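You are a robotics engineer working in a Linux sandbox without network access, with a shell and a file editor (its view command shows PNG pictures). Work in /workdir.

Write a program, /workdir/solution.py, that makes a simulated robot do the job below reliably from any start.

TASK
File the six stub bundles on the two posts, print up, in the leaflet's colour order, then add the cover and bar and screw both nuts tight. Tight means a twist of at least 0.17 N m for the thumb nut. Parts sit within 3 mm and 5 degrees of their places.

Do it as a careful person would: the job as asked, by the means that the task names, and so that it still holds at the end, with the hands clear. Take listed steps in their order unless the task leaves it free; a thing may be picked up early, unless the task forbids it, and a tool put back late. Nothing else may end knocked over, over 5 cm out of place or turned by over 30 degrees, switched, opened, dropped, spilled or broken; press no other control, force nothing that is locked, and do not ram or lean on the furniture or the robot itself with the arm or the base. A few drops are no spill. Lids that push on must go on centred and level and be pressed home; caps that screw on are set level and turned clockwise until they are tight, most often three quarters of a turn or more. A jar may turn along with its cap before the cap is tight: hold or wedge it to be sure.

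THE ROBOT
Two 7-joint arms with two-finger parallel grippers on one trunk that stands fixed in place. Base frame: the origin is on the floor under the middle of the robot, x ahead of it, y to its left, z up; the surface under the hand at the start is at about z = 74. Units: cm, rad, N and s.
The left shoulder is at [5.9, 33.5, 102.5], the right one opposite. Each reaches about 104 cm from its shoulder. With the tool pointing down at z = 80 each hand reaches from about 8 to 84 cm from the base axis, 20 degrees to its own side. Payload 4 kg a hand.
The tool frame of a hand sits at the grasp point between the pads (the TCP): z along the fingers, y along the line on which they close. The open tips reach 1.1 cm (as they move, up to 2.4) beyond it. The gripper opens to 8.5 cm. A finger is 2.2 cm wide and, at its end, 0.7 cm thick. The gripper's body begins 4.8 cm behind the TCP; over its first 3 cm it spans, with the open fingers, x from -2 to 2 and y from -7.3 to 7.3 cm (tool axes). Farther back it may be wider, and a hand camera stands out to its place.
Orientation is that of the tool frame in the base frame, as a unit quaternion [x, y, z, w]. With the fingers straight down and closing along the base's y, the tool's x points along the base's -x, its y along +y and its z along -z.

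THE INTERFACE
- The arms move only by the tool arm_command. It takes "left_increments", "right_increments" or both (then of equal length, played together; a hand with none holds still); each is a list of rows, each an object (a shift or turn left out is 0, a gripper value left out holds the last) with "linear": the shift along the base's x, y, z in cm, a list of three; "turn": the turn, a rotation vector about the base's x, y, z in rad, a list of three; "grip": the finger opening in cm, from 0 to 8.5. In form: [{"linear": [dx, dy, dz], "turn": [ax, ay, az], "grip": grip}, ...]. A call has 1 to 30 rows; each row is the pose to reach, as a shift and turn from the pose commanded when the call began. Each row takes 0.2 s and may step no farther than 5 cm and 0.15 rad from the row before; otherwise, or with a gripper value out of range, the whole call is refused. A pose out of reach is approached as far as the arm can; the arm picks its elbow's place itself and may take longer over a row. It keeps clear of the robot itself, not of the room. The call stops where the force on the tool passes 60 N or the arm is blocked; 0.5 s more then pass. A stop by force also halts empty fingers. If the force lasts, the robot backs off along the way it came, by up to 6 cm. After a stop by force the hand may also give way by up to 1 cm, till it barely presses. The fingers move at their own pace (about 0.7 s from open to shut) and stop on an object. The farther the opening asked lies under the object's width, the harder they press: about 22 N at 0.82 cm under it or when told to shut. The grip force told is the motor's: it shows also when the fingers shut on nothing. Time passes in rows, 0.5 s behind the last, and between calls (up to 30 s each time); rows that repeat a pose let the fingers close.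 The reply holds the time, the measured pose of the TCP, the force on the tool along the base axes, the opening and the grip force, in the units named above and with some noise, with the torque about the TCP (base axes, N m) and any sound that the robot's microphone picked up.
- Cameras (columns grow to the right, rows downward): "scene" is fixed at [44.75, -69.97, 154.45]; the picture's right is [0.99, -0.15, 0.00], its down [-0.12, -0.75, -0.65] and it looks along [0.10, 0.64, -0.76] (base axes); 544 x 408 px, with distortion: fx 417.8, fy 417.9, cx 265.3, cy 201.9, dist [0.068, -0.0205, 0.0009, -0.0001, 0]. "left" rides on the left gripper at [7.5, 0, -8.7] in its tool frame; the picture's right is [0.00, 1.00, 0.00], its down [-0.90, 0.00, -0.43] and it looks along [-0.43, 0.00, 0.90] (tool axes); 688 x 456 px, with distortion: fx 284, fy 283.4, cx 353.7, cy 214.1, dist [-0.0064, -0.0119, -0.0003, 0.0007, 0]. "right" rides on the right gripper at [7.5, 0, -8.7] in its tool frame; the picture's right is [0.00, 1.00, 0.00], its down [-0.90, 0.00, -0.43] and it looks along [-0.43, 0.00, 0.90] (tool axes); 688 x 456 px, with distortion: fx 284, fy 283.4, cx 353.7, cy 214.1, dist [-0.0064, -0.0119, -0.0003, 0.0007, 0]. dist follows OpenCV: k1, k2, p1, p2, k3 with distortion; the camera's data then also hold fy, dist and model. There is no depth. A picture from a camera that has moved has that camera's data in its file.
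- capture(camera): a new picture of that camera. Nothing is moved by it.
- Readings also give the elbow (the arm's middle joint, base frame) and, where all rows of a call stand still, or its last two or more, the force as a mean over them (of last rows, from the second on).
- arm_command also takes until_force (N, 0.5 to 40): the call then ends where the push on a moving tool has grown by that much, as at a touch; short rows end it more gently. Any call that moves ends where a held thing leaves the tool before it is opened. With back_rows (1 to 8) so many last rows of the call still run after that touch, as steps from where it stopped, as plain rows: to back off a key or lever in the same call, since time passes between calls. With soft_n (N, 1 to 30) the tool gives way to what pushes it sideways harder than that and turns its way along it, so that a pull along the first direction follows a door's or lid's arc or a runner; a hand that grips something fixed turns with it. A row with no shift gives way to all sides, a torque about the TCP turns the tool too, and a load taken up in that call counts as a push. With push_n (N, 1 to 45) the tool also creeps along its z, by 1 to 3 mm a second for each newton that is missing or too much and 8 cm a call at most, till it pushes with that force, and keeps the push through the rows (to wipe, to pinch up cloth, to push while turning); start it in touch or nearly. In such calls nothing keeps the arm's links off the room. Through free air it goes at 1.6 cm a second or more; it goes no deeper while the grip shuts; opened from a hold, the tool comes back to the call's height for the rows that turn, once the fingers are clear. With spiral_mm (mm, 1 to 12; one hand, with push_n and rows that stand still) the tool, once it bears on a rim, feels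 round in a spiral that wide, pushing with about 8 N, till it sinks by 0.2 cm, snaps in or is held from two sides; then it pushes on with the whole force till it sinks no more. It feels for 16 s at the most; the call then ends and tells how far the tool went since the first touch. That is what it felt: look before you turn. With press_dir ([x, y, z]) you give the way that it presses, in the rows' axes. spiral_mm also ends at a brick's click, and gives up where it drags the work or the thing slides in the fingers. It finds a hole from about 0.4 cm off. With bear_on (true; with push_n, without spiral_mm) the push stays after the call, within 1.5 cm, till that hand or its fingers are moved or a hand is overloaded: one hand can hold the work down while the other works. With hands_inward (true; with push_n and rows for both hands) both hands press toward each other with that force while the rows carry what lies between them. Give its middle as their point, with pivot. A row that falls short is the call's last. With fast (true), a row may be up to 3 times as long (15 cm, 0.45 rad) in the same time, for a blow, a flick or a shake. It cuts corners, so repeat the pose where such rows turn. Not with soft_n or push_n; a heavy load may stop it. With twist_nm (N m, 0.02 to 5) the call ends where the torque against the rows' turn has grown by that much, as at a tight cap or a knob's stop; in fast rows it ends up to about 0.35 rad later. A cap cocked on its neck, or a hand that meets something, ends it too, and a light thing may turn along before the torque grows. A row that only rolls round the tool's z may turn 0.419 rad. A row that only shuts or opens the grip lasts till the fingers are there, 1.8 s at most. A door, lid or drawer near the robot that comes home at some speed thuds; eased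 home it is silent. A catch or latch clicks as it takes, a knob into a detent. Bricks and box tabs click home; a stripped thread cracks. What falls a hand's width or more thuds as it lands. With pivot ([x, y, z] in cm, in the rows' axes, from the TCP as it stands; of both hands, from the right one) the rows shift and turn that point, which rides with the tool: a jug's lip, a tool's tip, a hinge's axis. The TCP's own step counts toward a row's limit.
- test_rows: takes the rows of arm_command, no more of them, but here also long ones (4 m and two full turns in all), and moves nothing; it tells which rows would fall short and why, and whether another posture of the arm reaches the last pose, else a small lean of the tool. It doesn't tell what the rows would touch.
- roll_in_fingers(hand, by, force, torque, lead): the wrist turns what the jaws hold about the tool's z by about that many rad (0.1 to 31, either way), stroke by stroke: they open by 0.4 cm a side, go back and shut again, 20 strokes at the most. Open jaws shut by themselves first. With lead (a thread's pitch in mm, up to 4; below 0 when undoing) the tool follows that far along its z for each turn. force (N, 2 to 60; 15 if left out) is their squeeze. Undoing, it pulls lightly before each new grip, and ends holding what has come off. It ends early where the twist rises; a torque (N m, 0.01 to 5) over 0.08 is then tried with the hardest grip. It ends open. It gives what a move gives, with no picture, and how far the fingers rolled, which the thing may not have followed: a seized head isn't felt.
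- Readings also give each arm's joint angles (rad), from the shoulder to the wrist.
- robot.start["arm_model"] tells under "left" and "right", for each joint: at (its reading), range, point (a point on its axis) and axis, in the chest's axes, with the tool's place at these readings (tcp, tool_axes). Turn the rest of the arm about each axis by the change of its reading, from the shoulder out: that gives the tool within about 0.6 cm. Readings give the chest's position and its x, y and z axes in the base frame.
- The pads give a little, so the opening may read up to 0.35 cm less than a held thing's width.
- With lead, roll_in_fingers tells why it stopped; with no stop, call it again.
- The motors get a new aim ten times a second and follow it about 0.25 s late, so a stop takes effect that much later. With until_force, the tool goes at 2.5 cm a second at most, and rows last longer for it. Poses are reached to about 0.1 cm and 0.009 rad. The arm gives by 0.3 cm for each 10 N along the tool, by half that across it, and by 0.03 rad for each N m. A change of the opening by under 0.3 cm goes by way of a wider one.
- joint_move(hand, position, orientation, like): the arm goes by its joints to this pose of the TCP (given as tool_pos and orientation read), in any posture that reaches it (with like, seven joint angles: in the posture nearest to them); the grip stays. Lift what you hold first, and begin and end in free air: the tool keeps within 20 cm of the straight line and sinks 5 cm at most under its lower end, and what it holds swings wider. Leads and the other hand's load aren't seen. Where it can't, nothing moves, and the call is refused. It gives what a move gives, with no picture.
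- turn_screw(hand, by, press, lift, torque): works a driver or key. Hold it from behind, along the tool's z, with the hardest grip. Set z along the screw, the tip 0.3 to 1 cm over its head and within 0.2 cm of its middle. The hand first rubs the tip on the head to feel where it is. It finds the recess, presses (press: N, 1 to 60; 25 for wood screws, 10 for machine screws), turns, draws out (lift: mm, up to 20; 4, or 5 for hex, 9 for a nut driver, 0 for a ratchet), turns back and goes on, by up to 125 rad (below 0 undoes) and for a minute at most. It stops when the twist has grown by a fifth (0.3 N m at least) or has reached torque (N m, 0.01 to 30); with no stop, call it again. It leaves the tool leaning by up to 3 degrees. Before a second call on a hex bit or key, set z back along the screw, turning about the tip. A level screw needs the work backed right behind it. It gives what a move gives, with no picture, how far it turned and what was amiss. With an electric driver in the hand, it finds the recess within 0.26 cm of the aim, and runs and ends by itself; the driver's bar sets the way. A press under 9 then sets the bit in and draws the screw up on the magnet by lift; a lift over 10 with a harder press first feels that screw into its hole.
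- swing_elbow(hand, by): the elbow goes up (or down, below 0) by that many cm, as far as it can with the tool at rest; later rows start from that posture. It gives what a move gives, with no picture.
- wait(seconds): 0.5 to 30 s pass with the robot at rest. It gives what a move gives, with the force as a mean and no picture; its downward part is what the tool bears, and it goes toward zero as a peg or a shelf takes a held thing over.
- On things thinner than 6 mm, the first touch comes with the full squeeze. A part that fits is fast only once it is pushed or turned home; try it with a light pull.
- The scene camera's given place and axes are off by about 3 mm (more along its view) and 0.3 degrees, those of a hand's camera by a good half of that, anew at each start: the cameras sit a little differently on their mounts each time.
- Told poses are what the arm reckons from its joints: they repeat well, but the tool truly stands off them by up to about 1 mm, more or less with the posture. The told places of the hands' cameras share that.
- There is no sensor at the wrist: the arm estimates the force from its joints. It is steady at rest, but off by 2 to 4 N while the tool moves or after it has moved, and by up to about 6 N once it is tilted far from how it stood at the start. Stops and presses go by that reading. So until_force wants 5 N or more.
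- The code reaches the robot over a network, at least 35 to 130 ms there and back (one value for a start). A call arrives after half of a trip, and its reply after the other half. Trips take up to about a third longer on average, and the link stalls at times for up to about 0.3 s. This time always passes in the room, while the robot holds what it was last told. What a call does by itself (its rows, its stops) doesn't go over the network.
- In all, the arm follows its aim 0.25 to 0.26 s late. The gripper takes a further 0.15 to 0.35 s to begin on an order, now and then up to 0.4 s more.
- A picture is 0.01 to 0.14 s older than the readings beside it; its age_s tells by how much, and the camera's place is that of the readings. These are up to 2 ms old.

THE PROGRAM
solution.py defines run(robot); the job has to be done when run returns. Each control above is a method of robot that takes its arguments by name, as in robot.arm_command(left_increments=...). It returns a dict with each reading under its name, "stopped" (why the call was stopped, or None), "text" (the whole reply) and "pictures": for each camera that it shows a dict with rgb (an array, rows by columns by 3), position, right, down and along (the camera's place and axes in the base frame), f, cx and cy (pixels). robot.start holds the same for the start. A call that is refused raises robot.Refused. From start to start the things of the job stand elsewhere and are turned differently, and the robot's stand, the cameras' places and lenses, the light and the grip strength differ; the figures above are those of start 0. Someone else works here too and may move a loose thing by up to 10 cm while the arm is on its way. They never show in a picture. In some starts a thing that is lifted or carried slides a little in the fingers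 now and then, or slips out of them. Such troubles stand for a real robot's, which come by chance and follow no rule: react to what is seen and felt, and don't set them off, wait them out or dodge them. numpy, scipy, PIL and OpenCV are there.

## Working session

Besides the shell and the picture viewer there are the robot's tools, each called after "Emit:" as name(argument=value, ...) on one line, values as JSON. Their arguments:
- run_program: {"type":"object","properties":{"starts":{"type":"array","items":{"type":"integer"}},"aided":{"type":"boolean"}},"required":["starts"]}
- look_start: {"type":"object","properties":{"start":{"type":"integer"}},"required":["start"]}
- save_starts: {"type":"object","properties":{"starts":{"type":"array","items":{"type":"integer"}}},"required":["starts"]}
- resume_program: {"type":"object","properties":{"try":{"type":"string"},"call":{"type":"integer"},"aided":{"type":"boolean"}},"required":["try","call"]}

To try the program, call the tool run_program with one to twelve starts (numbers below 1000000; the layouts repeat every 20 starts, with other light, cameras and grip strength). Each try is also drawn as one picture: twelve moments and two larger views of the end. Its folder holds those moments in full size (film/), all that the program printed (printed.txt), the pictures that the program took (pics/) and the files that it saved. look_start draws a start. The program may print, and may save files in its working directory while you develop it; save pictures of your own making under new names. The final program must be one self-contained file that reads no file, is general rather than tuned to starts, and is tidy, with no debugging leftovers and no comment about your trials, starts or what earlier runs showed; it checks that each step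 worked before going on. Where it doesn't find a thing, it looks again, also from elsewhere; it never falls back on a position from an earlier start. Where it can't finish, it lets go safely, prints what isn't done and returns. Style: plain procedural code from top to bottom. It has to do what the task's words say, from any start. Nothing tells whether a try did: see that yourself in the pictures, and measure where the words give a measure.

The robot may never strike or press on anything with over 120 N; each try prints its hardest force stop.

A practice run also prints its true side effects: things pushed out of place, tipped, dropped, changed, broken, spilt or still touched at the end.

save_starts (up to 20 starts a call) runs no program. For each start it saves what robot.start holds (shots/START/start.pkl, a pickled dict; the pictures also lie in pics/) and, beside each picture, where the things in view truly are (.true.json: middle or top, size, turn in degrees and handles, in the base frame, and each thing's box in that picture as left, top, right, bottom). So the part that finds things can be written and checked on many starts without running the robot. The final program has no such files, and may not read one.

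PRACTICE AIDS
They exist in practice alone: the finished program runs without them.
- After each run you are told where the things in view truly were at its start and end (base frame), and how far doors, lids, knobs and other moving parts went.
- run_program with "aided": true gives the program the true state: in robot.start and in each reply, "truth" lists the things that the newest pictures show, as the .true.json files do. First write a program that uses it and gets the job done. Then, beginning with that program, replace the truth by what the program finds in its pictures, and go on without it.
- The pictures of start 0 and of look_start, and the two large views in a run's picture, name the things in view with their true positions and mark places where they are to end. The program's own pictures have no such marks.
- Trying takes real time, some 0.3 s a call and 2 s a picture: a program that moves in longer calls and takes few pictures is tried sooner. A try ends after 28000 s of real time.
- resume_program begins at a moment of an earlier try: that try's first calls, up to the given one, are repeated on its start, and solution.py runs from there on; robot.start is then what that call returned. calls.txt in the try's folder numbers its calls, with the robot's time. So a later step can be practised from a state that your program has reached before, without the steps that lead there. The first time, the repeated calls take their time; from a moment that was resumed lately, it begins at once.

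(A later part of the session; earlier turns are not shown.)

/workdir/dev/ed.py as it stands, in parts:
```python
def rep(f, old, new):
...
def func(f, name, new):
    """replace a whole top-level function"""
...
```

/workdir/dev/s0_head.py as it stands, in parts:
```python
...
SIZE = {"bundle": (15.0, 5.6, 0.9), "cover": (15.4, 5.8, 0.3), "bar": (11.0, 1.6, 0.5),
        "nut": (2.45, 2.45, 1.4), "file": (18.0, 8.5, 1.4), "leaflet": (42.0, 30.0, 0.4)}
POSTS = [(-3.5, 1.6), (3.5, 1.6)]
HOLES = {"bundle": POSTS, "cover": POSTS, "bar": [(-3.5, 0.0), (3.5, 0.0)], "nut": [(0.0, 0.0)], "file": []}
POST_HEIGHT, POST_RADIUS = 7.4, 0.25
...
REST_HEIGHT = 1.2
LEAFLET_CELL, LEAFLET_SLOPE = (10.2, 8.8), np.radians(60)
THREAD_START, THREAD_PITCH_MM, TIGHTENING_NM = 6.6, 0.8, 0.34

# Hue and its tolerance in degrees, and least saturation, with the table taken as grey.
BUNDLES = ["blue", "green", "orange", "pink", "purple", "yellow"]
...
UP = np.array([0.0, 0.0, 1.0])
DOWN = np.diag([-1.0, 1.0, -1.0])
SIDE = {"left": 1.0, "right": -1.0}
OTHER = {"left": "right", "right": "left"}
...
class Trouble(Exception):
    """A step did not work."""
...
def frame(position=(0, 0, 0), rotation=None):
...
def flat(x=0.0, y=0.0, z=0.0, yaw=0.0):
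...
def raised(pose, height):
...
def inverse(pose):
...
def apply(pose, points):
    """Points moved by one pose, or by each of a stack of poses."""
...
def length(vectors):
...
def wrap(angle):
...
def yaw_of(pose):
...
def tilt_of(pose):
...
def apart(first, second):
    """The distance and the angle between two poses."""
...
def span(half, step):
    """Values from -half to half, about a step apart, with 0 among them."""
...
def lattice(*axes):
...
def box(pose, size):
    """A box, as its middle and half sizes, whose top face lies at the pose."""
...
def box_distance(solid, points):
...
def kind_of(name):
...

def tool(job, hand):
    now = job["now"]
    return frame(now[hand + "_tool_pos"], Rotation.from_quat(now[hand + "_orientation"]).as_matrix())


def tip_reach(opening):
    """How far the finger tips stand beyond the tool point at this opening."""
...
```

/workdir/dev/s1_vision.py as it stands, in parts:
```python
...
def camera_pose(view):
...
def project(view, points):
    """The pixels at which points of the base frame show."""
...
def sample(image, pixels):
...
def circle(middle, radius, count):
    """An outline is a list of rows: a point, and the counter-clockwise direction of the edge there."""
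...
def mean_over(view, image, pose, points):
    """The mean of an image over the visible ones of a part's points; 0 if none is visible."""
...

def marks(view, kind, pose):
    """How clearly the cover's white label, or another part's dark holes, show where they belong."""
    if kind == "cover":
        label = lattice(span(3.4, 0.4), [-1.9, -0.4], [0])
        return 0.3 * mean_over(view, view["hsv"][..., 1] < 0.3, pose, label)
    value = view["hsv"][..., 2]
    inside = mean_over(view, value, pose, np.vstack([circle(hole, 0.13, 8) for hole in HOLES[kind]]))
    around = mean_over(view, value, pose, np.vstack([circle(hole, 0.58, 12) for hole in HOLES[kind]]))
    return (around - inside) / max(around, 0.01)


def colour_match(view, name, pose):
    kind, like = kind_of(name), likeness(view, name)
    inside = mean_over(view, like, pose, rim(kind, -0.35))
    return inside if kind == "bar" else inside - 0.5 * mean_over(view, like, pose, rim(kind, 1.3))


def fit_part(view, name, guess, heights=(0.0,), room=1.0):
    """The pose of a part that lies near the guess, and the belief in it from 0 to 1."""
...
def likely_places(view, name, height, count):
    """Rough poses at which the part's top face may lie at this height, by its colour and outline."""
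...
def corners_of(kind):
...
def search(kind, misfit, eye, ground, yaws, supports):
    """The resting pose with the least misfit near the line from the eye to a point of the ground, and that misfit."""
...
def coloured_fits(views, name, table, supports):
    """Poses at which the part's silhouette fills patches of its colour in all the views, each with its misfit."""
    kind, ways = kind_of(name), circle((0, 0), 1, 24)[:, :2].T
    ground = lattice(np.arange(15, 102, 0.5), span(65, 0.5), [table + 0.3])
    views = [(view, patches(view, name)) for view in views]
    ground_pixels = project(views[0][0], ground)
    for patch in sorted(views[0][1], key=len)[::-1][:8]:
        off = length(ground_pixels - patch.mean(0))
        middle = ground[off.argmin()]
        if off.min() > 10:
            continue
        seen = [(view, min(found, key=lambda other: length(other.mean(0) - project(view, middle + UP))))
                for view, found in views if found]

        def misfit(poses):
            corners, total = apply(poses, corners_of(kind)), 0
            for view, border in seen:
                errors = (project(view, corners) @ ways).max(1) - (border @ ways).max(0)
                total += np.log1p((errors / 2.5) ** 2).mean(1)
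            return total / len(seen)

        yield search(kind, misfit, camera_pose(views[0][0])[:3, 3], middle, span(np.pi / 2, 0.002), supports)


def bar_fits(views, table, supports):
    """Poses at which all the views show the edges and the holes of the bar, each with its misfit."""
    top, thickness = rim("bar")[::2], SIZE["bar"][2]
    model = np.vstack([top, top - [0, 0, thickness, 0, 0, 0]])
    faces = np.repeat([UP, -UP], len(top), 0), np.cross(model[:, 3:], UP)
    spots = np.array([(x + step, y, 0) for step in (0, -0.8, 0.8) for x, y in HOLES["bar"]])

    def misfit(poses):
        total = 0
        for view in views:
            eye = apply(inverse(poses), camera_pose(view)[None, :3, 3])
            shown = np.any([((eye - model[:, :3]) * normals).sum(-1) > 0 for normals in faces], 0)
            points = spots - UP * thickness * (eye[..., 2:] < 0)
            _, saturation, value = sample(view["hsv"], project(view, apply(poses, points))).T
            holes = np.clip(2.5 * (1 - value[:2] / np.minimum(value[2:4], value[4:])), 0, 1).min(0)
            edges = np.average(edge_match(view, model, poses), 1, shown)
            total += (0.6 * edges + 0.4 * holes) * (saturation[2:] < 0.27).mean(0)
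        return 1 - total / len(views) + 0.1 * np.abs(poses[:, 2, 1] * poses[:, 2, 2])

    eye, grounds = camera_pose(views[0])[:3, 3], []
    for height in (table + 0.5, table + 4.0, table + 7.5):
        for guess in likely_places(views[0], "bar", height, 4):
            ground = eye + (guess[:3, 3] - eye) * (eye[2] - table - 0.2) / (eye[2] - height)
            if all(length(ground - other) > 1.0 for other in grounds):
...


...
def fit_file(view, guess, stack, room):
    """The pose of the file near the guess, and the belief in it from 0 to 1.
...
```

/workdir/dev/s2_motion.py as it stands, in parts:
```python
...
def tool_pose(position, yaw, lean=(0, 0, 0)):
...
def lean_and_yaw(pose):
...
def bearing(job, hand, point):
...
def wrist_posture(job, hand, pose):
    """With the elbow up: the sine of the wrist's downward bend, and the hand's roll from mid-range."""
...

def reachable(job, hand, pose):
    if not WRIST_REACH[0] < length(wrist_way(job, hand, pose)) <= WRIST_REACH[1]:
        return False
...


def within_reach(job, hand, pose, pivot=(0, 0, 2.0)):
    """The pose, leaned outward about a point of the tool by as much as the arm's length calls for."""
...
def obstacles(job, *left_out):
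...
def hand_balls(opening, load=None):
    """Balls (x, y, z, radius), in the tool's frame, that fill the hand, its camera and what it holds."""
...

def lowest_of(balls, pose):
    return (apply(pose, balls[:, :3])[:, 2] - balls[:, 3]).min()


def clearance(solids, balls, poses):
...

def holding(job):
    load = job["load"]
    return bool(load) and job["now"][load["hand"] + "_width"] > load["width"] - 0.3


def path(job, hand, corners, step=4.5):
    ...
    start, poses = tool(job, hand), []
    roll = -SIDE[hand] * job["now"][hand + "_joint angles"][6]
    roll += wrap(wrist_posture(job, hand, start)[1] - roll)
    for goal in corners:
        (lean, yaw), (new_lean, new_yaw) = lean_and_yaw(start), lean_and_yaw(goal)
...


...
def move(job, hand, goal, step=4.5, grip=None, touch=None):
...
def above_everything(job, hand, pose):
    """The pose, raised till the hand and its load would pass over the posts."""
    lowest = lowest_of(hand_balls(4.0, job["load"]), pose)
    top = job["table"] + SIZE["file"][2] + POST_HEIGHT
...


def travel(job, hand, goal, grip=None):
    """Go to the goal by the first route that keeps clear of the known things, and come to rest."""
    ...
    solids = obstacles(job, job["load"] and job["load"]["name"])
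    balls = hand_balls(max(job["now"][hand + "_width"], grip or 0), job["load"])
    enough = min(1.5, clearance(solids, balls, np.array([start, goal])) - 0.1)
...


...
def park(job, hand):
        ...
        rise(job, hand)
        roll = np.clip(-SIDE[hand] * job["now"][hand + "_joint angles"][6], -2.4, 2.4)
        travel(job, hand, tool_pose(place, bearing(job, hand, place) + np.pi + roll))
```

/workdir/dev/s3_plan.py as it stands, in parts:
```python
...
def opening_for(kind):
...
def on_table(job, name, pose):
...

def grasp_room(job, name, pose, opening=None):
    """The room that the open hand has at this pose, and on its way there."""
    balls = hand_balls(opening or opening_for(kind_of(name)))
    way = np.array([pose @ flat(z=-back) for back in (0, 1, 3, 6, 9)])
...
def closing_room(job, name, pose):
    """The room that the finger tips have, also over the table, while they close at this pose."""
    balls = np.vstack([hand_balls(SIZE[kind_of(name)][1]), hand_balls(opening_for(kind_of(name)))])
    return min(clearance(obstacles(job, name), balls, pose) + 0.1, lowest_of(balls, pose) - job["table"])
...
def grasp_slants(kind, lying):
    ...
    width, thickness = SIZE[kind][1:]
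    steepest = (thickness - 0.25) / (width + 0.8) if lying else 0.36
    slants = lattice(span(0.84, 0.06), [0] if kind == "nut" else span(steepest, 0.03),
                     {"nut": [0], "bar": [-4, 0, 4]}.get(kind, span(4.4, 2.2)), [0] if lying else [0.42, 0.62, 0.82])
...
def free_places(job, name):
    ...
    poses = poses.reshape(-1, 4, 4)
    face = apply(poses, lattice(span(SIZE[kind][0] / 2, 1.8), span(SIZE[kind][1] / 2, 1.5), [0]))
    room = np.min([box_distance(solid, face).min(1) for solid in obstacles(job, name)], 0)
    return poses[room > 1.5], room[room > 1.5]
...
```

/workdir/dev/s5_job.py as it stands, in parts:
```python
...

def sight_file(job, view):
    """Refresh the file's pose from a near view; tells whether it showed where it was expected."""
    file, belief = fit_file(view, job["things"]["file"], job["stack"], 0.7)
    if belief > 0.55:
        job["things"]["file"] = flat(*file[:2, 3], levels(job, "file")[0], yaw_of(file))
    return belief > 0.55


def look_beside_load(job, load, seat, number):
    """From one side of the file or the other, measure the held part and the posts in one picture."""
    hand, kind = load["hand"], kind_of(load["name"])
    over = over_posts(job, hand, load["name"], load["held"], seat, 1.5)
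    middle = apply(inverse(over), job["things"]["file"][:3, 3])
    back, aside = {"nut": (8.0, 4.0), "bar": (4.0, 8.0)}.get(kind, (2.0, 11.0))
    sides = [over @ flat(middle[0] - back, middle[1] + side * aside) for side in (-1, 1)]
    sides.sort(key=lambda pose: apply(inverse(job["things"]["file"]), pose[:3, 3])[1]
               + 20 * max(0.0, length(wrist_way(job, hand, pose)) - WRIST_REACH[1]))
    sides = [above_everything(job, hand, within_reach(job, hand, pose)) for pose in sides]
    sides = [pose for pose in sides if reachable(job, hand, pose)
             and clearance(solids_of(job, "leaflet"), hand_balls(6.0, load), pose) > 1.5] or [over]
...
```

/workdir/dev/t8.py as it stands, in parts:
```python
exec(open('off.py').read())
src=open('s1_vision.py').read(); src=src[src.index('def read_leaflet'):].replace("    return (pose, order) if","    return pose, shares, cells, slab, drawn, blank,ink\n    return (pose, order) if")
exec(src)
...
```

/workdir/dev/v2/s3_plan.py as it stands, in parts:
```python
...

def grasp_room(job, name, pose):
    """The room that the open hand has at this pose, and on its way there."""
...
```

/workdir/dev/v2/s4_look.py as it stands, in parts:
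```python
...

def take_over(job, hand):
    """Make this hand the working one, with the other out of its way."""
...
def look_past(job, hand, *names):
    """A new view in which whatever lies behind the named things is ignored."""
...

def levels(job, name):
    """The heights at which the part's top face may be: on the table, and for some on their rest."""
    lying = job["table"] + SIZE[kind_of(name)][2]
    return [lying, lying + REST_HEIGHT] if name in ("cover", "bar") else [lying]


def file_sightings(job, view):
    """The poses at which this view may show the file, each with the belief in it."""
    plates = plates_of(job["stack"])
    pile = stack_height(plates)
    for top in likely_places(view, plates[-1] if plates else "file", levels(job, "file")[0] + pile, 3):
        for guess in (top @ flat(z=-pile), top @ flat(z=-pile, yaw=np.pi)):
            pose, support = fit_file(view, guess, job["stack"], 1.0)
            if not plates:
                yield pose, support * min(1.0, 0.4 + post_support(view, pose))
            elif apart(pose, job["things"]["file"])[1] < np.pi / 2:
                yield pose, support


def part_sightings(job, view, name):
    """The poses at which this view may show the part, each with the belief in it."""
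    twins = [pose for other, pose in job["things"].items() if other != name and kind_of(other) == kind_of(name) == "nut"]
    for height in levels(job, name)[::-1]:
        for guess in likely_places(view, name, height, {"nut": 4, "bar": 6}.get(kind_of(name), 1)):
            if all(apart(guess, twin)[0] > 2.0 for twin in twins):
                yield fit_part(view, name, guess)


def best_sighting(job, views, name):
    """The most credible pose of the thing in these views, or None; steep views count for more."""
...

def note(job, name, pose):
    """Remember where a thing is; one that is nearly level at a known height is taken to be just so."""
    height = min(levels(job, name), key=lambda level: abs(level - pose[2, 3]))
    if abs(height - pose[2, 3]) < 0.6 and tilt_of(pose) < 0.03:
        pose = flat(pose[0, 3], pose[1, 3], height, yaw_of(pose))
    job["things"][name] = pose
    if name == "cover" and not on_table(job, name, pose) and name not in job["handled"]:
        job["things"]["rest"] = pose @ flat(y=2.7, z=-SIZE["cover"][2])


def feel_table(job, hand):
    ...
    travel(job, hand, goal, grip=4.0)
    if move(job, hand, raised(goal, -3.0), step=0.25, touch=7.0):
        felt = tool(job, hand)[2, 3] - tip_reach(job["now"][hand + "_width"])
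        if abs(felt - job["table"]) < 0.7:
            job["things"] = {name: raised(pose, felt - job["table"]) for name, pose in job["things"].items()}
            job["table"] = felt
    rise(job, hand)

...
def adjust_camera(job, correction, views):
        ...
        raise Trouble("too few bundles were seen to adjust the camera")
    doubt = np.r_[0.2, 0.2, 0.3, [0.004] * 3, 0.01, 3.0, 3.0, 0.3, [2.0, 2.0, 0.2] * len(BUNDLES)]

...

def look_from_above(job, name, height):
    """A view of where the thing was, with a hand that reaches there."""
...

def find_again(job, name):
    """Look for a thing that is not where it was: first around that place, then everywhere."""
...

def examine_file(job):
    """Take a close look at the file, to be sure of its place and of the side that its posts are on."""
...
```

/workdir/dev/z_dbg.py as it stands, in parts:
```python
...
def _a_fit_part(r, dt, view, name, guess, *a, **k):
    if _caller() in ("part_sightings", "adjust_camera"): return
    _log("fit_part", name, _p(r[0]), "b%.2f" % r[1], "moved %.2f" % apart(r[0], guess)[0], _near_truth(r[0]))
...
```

View /workdir/tmp/a.png

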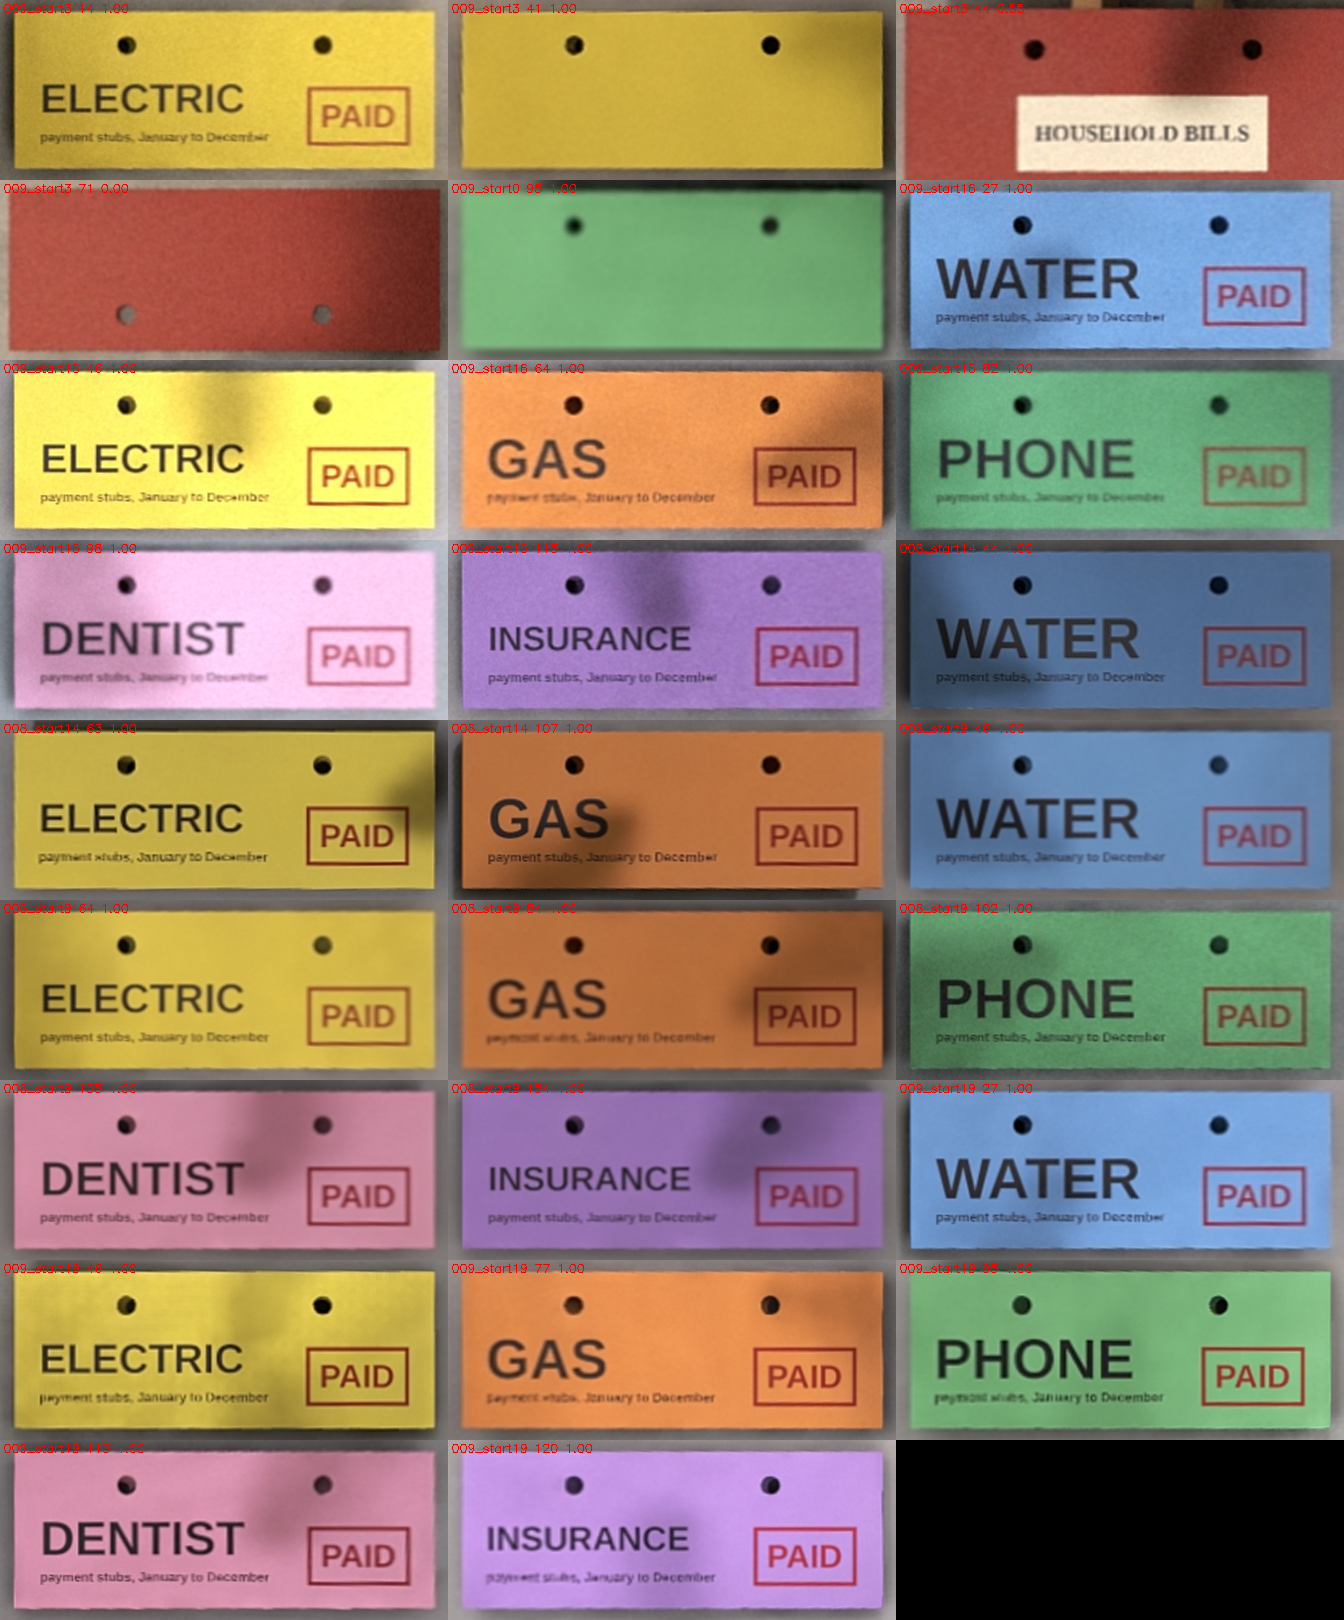

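```bash
cd /workdir/dev; mkdir -p v3; cp s[0-9]_*.py z_dbg.py v3/; cat > e4.py <<'E'
from ed import *
# ---- s0
rep('s0_head.py','''def tool(job, hand):''','''def face_of(kind, step):
    """Points that cover a part's top face."""
    return lattice(span(SIZE[kind][0] / 2, step), span(SIZE[kind][1] / 2, step), [0])


def tool(job, hand):''')
rep('s0_head.py','''THREAD_START, THREAD_PITCH_MM, TIGHTENING_NM = 6.6, 0.8, 0.34
''','''THREAD_START, THREAD_PITCH_MM, TIGHTENING_NM = 6.6, 0.8, 0.3
STEEP = 0.75
''')
# ---- s1
func('s1_vision.py','marks','''
def marks(view, kind, pose):
    """How clearly the part's holes, or the cover's white label, show where they belong."""
    _, saturation, value = cv2.split(view["hsv"])
    label = 0.0
    if kind == "cover":
        value, label = value * saturation, mean_over(view, saturation < 0.3, pose, lattice(span(3.4, 0.4), [-1.9, -0.4], [0]))
    inside = mean_over(view, value, pose, np.vstack([circle(hole, 0.13, 8) for hole in HOLES[kind]]))
    around = mean_over(view, value, pose, np.vstack([circle(hole, 0.58, 12) for hole in HOLES[kind]]))
    return (around - inside) / max(around, 0.01) + label


def ink_share(view, pose):
    """The share of fine dark strokes where a bundle or the cover has its print."""
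    green = view["rgb"][..., 1] + 4
    ink = green < 0.85 * cv2.morphologyEx(green, cv2.MORPH_CLOSE, np.ones((7, 7), np.uint8))
    return mean_over(view, ink, pose, lattice(span(6.4, 0.1), np.arange(-1.7, 0.1, 0.1), [0]))
''')
rep('s1_vision.py','''        off = length(ground_pixels - patch.mean(0))
        middle = ground[off.argmin()]
        if off.min() > 10:
            continue
        seen = [(view, min(found, key=lambda other: length(other.mean(0) - project(view, middle + UP))))
                for view, found in views if found]
''','''        off = length(ground_pixels - patch.mean(0))
        middle = ground[off.argmin()]
        sight = middle + np.linspace(0, 7, 8)[:, None] * (eye - middle) / (eye - middle)[2]
        seen = [(view, min(found, key=lambda other: length(other.mean(0) - project(view, sight)).min()
                           + 20 * abs(np.log(len(other) / len(patch)))))
                for view, found in views if found and not sample(view["masked"], project(view, sight[1]))]
        if off.min() > 10 or len(seen) < 2:
            continue
''')
rep('s1_vision.py','''    ground_pixels = project(views[0][0], ground)
''','''    eye, ground_pixels = camera_pose(views[0][0])[:3, 3], project(views[0][0], ground)
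''')
rep('s1_vision.py','''search(kind, misfit, camera_pose(views[0][0])[:3, 3], middle,''','''search(kind, misfit, eye, middle,''')
# ---- s2
rep('s2_motion.py','''def reachable(job, hand, pose):''','''def roll_of(job, hand):
    return -SIDE[hand] * job["now"][hand + "_joint angles"][6]


def reachable(job, hand, pose):''')
rep('s2_motion.py','''    roll = -SIDE[hand] * job["now"][hand + "_joint angles"][6]
    roll += wrap(wrist_posture(job, hand, start)[1] - roll)
''','''    roll = roll_of(job, hand) + wrap(wrist_posture(job, hand, start)[1] - roll_of(job, hand))
''')
rep('s2_motion.py','''        roll = np.clip(-SIDE[hand] * job["now"][hand + "_joint angles"][6], -2.4, 2.4)
        travel(job, hand, tool_pose(place, bearing(job, hand, place) + np.pi + roll))
''','''        travel(job, hand, tool_pose(place, bearing(job, hand, place) + np.pi + np.clip(roll_of(job, hand), -2.4, 2.4)))


def take_over(job, hand):
    """Make this hand the working one, with the other out of its way."""
    park(job, OTHER[hand])
    job["hand"] = hand


def feel_down(job, hand, depth):
    """Lower the empty hand till it touches, by this depth at most; gives the height of the finger tips."""
    move(job, hand, raised(tool(job, hand), -depth), step=0.22, touch=7.0)
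    return apply(tool(job, hand), finger_tips(job["now"][hand + "_width"]))[:, 2].min()
''')
rep('s2_motion.py','''def lowest_of(balls, pose):''','''def finger_tips(opening):
    """The outer corners of the finger tips, in the tool's frame."""
    return lattice([-1.1, 1.1], [-opening / 2 - 0.7, opening / 2 + 0.7], [tip_reach(opening)])


def lowest_of(balls, pose):''')
rep('s2_motion.py','''def holding(job):
    load = job["load"]
    return bool(load) and job["now"][load["hand"] + "_width"] > load["width"] - 0.3
''','''def load_of(job, hand):
    return job["load"] if job["load"] and job["load"]["hand"] == hand else None


def holding(job):
    load = job["load"]
    return bool(load) and job["now"][load["hand"] + "_width"] > load["width"] - 0.3
''')
rep('s2_motion.py','hand_balls(4.0, job["load"])','hand_balls(4.0, load_of(job, hand))')
rep('s2_motion.py','grip or 0), job["load"])','grip or 0), load_of(job, hand))')
func('s4_look.py','take_over','')
# ---- s3
rep('s3_plan.py','''def grasp_room(job, name, pose, opening=None):''','''def grasp_room(job, name, pose):''')
rep('s3_plan.py','''hand_balls(opening or opening_for(kind_of(name)))''','''hand_balls(opening_for(kind_of(name)))''')
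rep('s3_plan.py','''    steepest = (thickness - 0.25) / (width + 0.8) if lying else 0.36
    slants = lattice(span(0.84, 0.06),''','''    steepest = 0.55 * (thickness - 0.25) / (width + 0.8) if lying else 0.36
    slants = lattice(span(0.54 if lying else 0.84, 0.06),''')
rep('s3_plan.py','''    face = apply(poses, lattice(span(SIZE[kind][0] / 2, 1.8), span(SIZE[kind][1] / 2, 1.5), [0]))
''','''    face = apply(poses, face_of(kind, 1.5))
''')
open('s3_plan.py','a').write('''
def drag_shifts(job, name):
    """Shifts along the table that free the part from what it lies on or beside, the best first."""
    part, ways = job["things"][name], circle((0, 0), 1, 24)[:, :3]
    if tilt_of(part) > STEEP:
        ways = ways[np.abs(ways @ part[:3, 2]) > 0.75 * np.sin(tilt_of(part))]
    shifts = ways[:, None] * np.arange(13)[:, None]
    face = apply(part, face_of(kind_of(name), 0.9)) * [1, 1, 0] + UP * (job["table"] + 0.5)
    gaps = np.array([box_distance(solid, shifts[:, :, None] + face) for solid in obstacles(job, name)])
    ramming = np.cumsum(np.maximum(np.diff(np.clip(0.5 - gaps, 0, 1).mean(-1)), 0).sum(0), -1)[:, 2:]
    crowding = np.clip(2.5 - gaps.min((0, -1)), 0, 4)[:, 3:]
    shifts = shifts[:, 3:].reshape(-1, 3)
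    inside = np.array([cv2.pointPolygonTest(job["area"], tuple(end), True) for end in (part[:3, 3] + shifts)[:, :2]])
    return shifts[((30 * ramming + crowding).ravel() + 0.1 * length(shifts) + 0.3 * np.maximum(4 - inside, 0)).argsort()]


def choose_drag(job, name):
    """The hand, the tool's pose to bear on the part with its finger tips, and the shift to drag it by."""
    kind, part = kind_of(name), job["things"][name]
    middle, solids, balls = part[:3, 3], obstacles(job, name), hand_balls(1.0)
    if tilt_of(part) > STEEP:
        corners = apply(part, corners_of(kind))
        middle = corners[corners[:, 2].argsort()[-4:]].mean(0)
    alongs = [0.0] if kind == "nut" else np.array([0, -0.2, 0.2, -0.38, 0.38]) * SIZE[kind][0]
    for shift in drag_shifts(job, name)[:40]:
        options = []
        for along, hand, roll in itertools.product(alongs, SIDE, span(1.6, 0.4)):
            point = middle + along * part[:3, 0]
            pose = tool_pose(point + UP * tip_reach(1.0), bearing(job, hand, point) + np.pi + roll)
            pose = within_reach(job, hand, pose, UP * tip_reach(1.0))
            tips = apply(pose, finger_tips(1.0))
            pose = frame(point - np.average(tips, 0, np.exp(20 * (tips[:, 2].min() - tips[:, 2])))) @ pose
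            way = np.array([raised(pose, 4)] + [frame(share * shift) @ pose for share in np.linspace(0, 1, 8)])
            room = clearance(solids, balls, way)
            if room > 0.1 and reachable(job, hand, way[-1]):
                astride = abs(pose[:3, 0] @ part[:3, 0]) if kind != "nut" else abs(pose[:3, 1] @ part[:3, 2])
                options.append((0.2 * abs(along) + astride + 3 * length(lean_and_yaw(pose)[0]) - 3 * min(room, 0.8), hand, pose))
        if options:
            return (*min(options, key=lambda option: option[0])[1:], shift)
    raise Trouble("no hand can get at it")

''')
# ---- s4
func('s4_look.py','levels','''
def levels(job, name):
    """The heights at which the part's top face may be: on the table, and at first, for some, on their rest."""
    lying = job["table"] + SIZE[kind_of(name)][2]
    return [lying, lying + REST_HEIGHT] if name in {"cover", "bar"} - job["handled"] else [lying]


def lies_level(job, name, pose):
    return tilt_of(pose) < 0.03 and min(abs(level - pose[2, 3]) for level in levels(job, name)) < 0.6


def on_other_nut(job, name, pose):
    """Whether this is the place of the nut that is not being looked for."""
    places = [other[:3, 3] for thing, other in job["things"].items() if thing != name and kind_of(thing) == "nut"]
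    places += [apply(job["things"]["file"], (*POSTS[post], POST_HEIGHT)) for post in job["nutted"]]
    return kind_of(name) == "nut" and any(length(place - pose[:3, 3]) < 2.0 for place in places)
''')
func('s4_look.py','part_sightings','''
def part_sightings(job, view, name):
    """The poses at which this view may show the part, each with the belief in it."""
    for height in levels(job, name)[::-1]:
        for guess in likely_places(view, name, height, {"nut": 4, "bar": 6}.get(kind_of(name), 1)):
            if not on_other_nut(job, name, guess):
                yield fit_part(view, name, guess)
''')
func('s4_look.py','survey','''
def askew_sighting(job, views, name):
    """The pose of a part that may lie any way, on the table or on other things; or None."""
    supports = [box(flat(z=job["table"]), (400, 400, 10))] + obstacles(job, name)
    least, found = 0.6 if name == "bar" else 0.9, None
    for view in views:
        eye = camera_pose(view)[:3, 3]
        group = sorted(views, key=lambda other: length(camera_pose(other)[:3, 3] - eye))[:3]
        for pose, misfit in (bar_fits if name == "bar" else coloured_fits)(group, name, job["table"], supports):
            if misfit < least and not on_other_nut(job, name, pose):
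                least, found = misfit, pose
        if least < 0.3:
            break
    return found


def survey(job, names):
    """Look over the table with both hands for the named things; gives those that were not found."""
    rounds = [[(64, 14, 104, 0.05, 0.2), (41, 14, 108, 0.0, 0.0), (52, 38, 106, 0.6, 0.0)],
              [(66, 30, 96, 0.5, 0.25), (62, 4, 96, 0.5, 0.1), (40, 8, 100, 1.2, 0.0), (40, 40, 100, 1.6, 0.0)]]
    missing, views = list(names), []
    for stations, sighting in zip(rounds + [[]], (best_sighting, best_sighting, askew_sighting)):
        for hand, (x, y, z, yaw, lean) in itertools.product((job["hand"], OTHER[job["hand"]]), stations):
            take_over(job, hand)
            goal = tool_pose((x, SIDE[hand] * y, z), SIDE[hand] * yaw, (0, -lean, 0))
            travel(job, hand, within_reach(job, hand, goal), grip=8.5)
            views.insert(0, look_past(job, hand, *{"leaflet", "file"} - set(names)))
        for name in [name for name in missing if stations or name != "file"]:
            pose = sighting(job, views, name)
            if pose is not None:
                note(job, name, pose)
                missing.remove(name)
        if not missing:
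            break
    return missing
''')
func('s4_look.py','note','''
def note(job, name, pose):
    """Remember where a thing is; one that is nearly level at a known height is taken to be just so."""
    if lies_level(job, name, pose):
        pose = flat(*pose[:2, 3], min(levels(job, name), key=lambda level: abs(level - pose[2, 3])), yaw_of(pose))
        if name == "cover" and not on_table(job, name, pose):
            job["things"]["rest"] = pose @ flat(y=2.7, z=-SIZE["cover"][2])
    job["things"][name] = pose
''')
rep('s4_look.py','''    if move(job, hand, raised(goal, -3.0), step=0.25, touch=7.0):
        felt = tool(job, hand)[2, 3] - tip_reach(job["now"][hand + "_width"])
        if abs(felt - job["table"]) < 0.7:
            job["things"] = {name: raised(pose, felt - job["table"]) for name, pose in job["things"].items()}
            job["table"] = felt
''','''    felt = feel_down(job, hand, 3.0)
    if abs(felt - job["table"]) < 0.7:
        job["things"] = {name: raised(pose, felt - job["table"]) for name, pose in job["things"].items()}
        job["table"] = felt
''')
rep('s4_look.py','np.r_[0.2, 0.2, 0.3, [0.004] * 3,','np.r_[[0.3] * 3, [0.006] * 3,')
func('s4_look.py','look_from_above','''
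def look_at(job, name, spot):
    """A view of where the thing was, from a hand that has that place at this spot of its tool frame."""
    point = job["things"][name][:3, 3]
    hand = min(SIDE, key=lambda side: max(60, length((point - job["shoulder"][side])[:2])) + 8 * (side != job["hand"]))
    take_over(job, hand)
    rolls = np.clip(roll_of(job, hand), -2.4, 2.4), -2.4, 2.4, -1.2, 1.2, 0.0
    goals = [flat(*point, bearing(job, hand, point) + np.pi + roll) @ frame(rotation=DOWN) @ inverse(frame(spot)) for roll in rolls]
    goals = [within_reach(job, hand, goal, spot) for goal in goals]
    solids, balls = obstacles(job), hand_balls(8.5)
    travel(job, hand, max(goals, key=lambda goal: min(2.0, clearance(solids, balls, goal)) + reachable(job, hand, goal)), grip=8.5)
    return look_past(job, hand, *{"leaflet", "file"} - {name})
''')
func('s4_look.py','find_again','''
def borne_out(views, name, pose):
    """Whether two of the views show the part at this pose."""
    fits = [fit_part(view, name, pose, room=0.3) for view in views]
    return sum(belief > 0.7 and length((fit - pose)[:2, 3]) < 0.3 for fit, belief in fits) >= 2


def find_again(job, name):
    """Look for a part that is not where it was: around that place from three sides, and else everywhere."""
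    for _ in range(3):
        before = job["things"][name]
        views = [look_at(job, name, spot) for spot in ((6, 0, 18), (3, 13, 16), (3, -13, 16))]
        pose = best_sighting(job, views, name)
        if pose is None or not borne_out(views, name, pose):
            pose = askew_sighting(job, views, name)
        if pose is not None:
            note(job, name, pose)
            if lies_level(job, name, pose) or apart(pose, before)[0] < 7:
                return
        elif survey(job, [name]):
            break
    raise Trouble("it is nowhere to be seen")
''')
func('s4_look.py','examine_file','''
def sight_file(job, view):
    """Refresh the file's pose from a near view; tells whether it showed where it was expected."""
    file, belief = fit_file(view, job["things"]["file"], job["stack"], 0.7)
    if belief > 0.55:
        note(job, "file", file)
    return belief > 0.55


def examine_file(job):
    """Make sure of the file's place and of the side that its posts are on; gives a near view of it."""
    for again in (False, True):
        view = look_at(job, "file", (3, 0, 13))
        pose = best_sighting(job, [view], "file")
        if pose is not None:
            note(job, "file", pose)
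        if pose is not None or sight_file(job, view) or again or survey(job, ["file"]):
            return view
''')
rep('s1_vision.py','def bar_fits(views, table, supports):','def bar_fits(views, name, table, supports):')
s=open('s1_vision.py').read(); a=s.index('def bar_fits'); b=s.index('# ----',a)
s=s[:a]+s[a:b].replace('"bar"','name')+s[b:]; open('s1_vision.py','w').write(s)
E
python e4.py && tail -c 300 s2_motion.py | cat -A | tail -5; tail -c 200 s3_plan.py | cat -A; tail -c 100 s4_look.py | cat -A; grep -h -A1 'screw_tight\|roll_in' ../runs/00[2-7]*/printed.txt | cut -c1-420 | head -30
```

```text
    """Lower the empty hand till it touches, by this depth at most; gives the height of the finger tips."""$
    move(job, hand, raised(tool(job, hand), -depth), step=0.22, touch=7.0)$
    return apply(tool(job, hand), finger_tips(job["now"][hand + "_width"]))[:, 2].min()$
$
$
h(lean_and_yaw(pose)[0]) - 3 * min(room, 0.8), hand, pose))$
        if options:$
            return (*min(options, key=lambda option: option[0])[1:], shift)$
    raise Trouble("no hand can get at it")$
$
e is not None or sight_file(job, view) or again or survey(job, ["file"]):$
            return view$
$
$
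    . 286 screw_tight>centre_on r [45.06, -16.76, 84.79] w4.00 g0 F[0.0, 1.1, 0.8] q7=0.01 
    . 287 screw_tight>centre_on r [44.94, -16.7, 84.77] w4.00 g0 F[0.0, 0.7, 1.1] q7=0.01 
    . 288 screw_tight>centre_on r [45.06, -16.69, 84.77] w4.00 g0 F[0.1, 1.1, 1.4] q7=-0.01 
    . 289 screw_tight>centre_on r [44.98, -16.71, 84.76] w4.00 g0 F[0.7, 0.8, 1.6] q7=-0.01 
    . 290 <module>>screw_tight r [45.04, -16.66, 84.43] w3.51 g0 F[-1.2, 0.6, 0.7] q7=-3.06 
       {'stopped': None, 'time_s': 499.6, 'fingers rolled': 16.406, 'strokes': 6} [-0.07, -0.21, -0.07] time_s: 499.6
--
    . 291 <module>>screw_tight r [44.96, -16.63, 84.19] w3.48 g0 F[0.9, -0.5, 0.1] q7=-3.06 
       {'stopped': None, 'time_s': 571.3, 'fingers rolled': 15.708, 'strokes': 6} [0.07, 0.14, 0.09] time_s: 571.3
--
    . 292 <module>>screw_tight r [44.99, -16.68, 84.07] w3.51 g0 F[0.1, 0.5, 0.7] q7=-1.04 the twist at the wrist rose to the torque asked for
       {'stopped': 'the twist at the wrist rose to the torque asked for', 'time_s': 631.4, 'fingers rolled': 6.51, 'strokes': 7} [-0.14, 0.11, 0.11] time_s: 631.4
--
    . 334 screw_tight>centre_on r [48.84, -10.92, 84.72] w3.95 g0 F[-0.3, 0.9, 0.7] q7=-0.08 
    . 335 screw_tight>centre_on r [48.94, -10.86, 84.81] w3.95 g0 F[-0.7, 1.3, 0.7] q7=-0.09 
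    . 336 screw_tight>centre_on r [48.97, -10.97, 84.69] w3.95 g0 F[-1.1, 0.9, 2.0] q7=-0.08 
    . 337 screw_tight>centre_on r [48.94, -10.87, 84.68] w3.95 g0 F[-1.6, 0.7, 1.6] q7=-0.08 
    . 338 screw_tight>centre_on r [48.91, -10.94, 84.75] w3.95 g0 F[-1.4, 1.7, 1.2] q7=-0.08 
    . 339 <module>>screw_tight r [48.94, -10.85, 84.55] w3.72 g0 F[0.5, 2.9, 2.0] q7=-2.97 
       {'stopped': None, 'time_s': 741.7, 'fingers rolled': 16.057, 'strokes': 6} [-0.39, 0.02, 0.06] time_s: 741.7
--
    . 340 <module>>screw_tight r [48.99, -10.89, 84.36] w3.51 g0 F[-0.2, 1.1, 0.9] q7=-2.97 
       {'stopped': None, 'time_s': 812.7, 'fingers rolled': 15.708, 'strokes': 6} [-0.2, -0.07, -0.01] time_s: 812.7
--
    . 341 <module>>screw_tight r [48.95, -10.84, 84.35] w3.48 g0 F[-0.4, 1.2, 3.0] q7=-1.36 the twist at the wrist rose to the torque asked for
       {'stopped': 'the twist at the wrist rose to the torque asked for', 'time_s': 876.1, 'fingers rolled': 7.47, 'strokes': 6} [-0.07, -0.03, 0.11] time_s: 876.1
```

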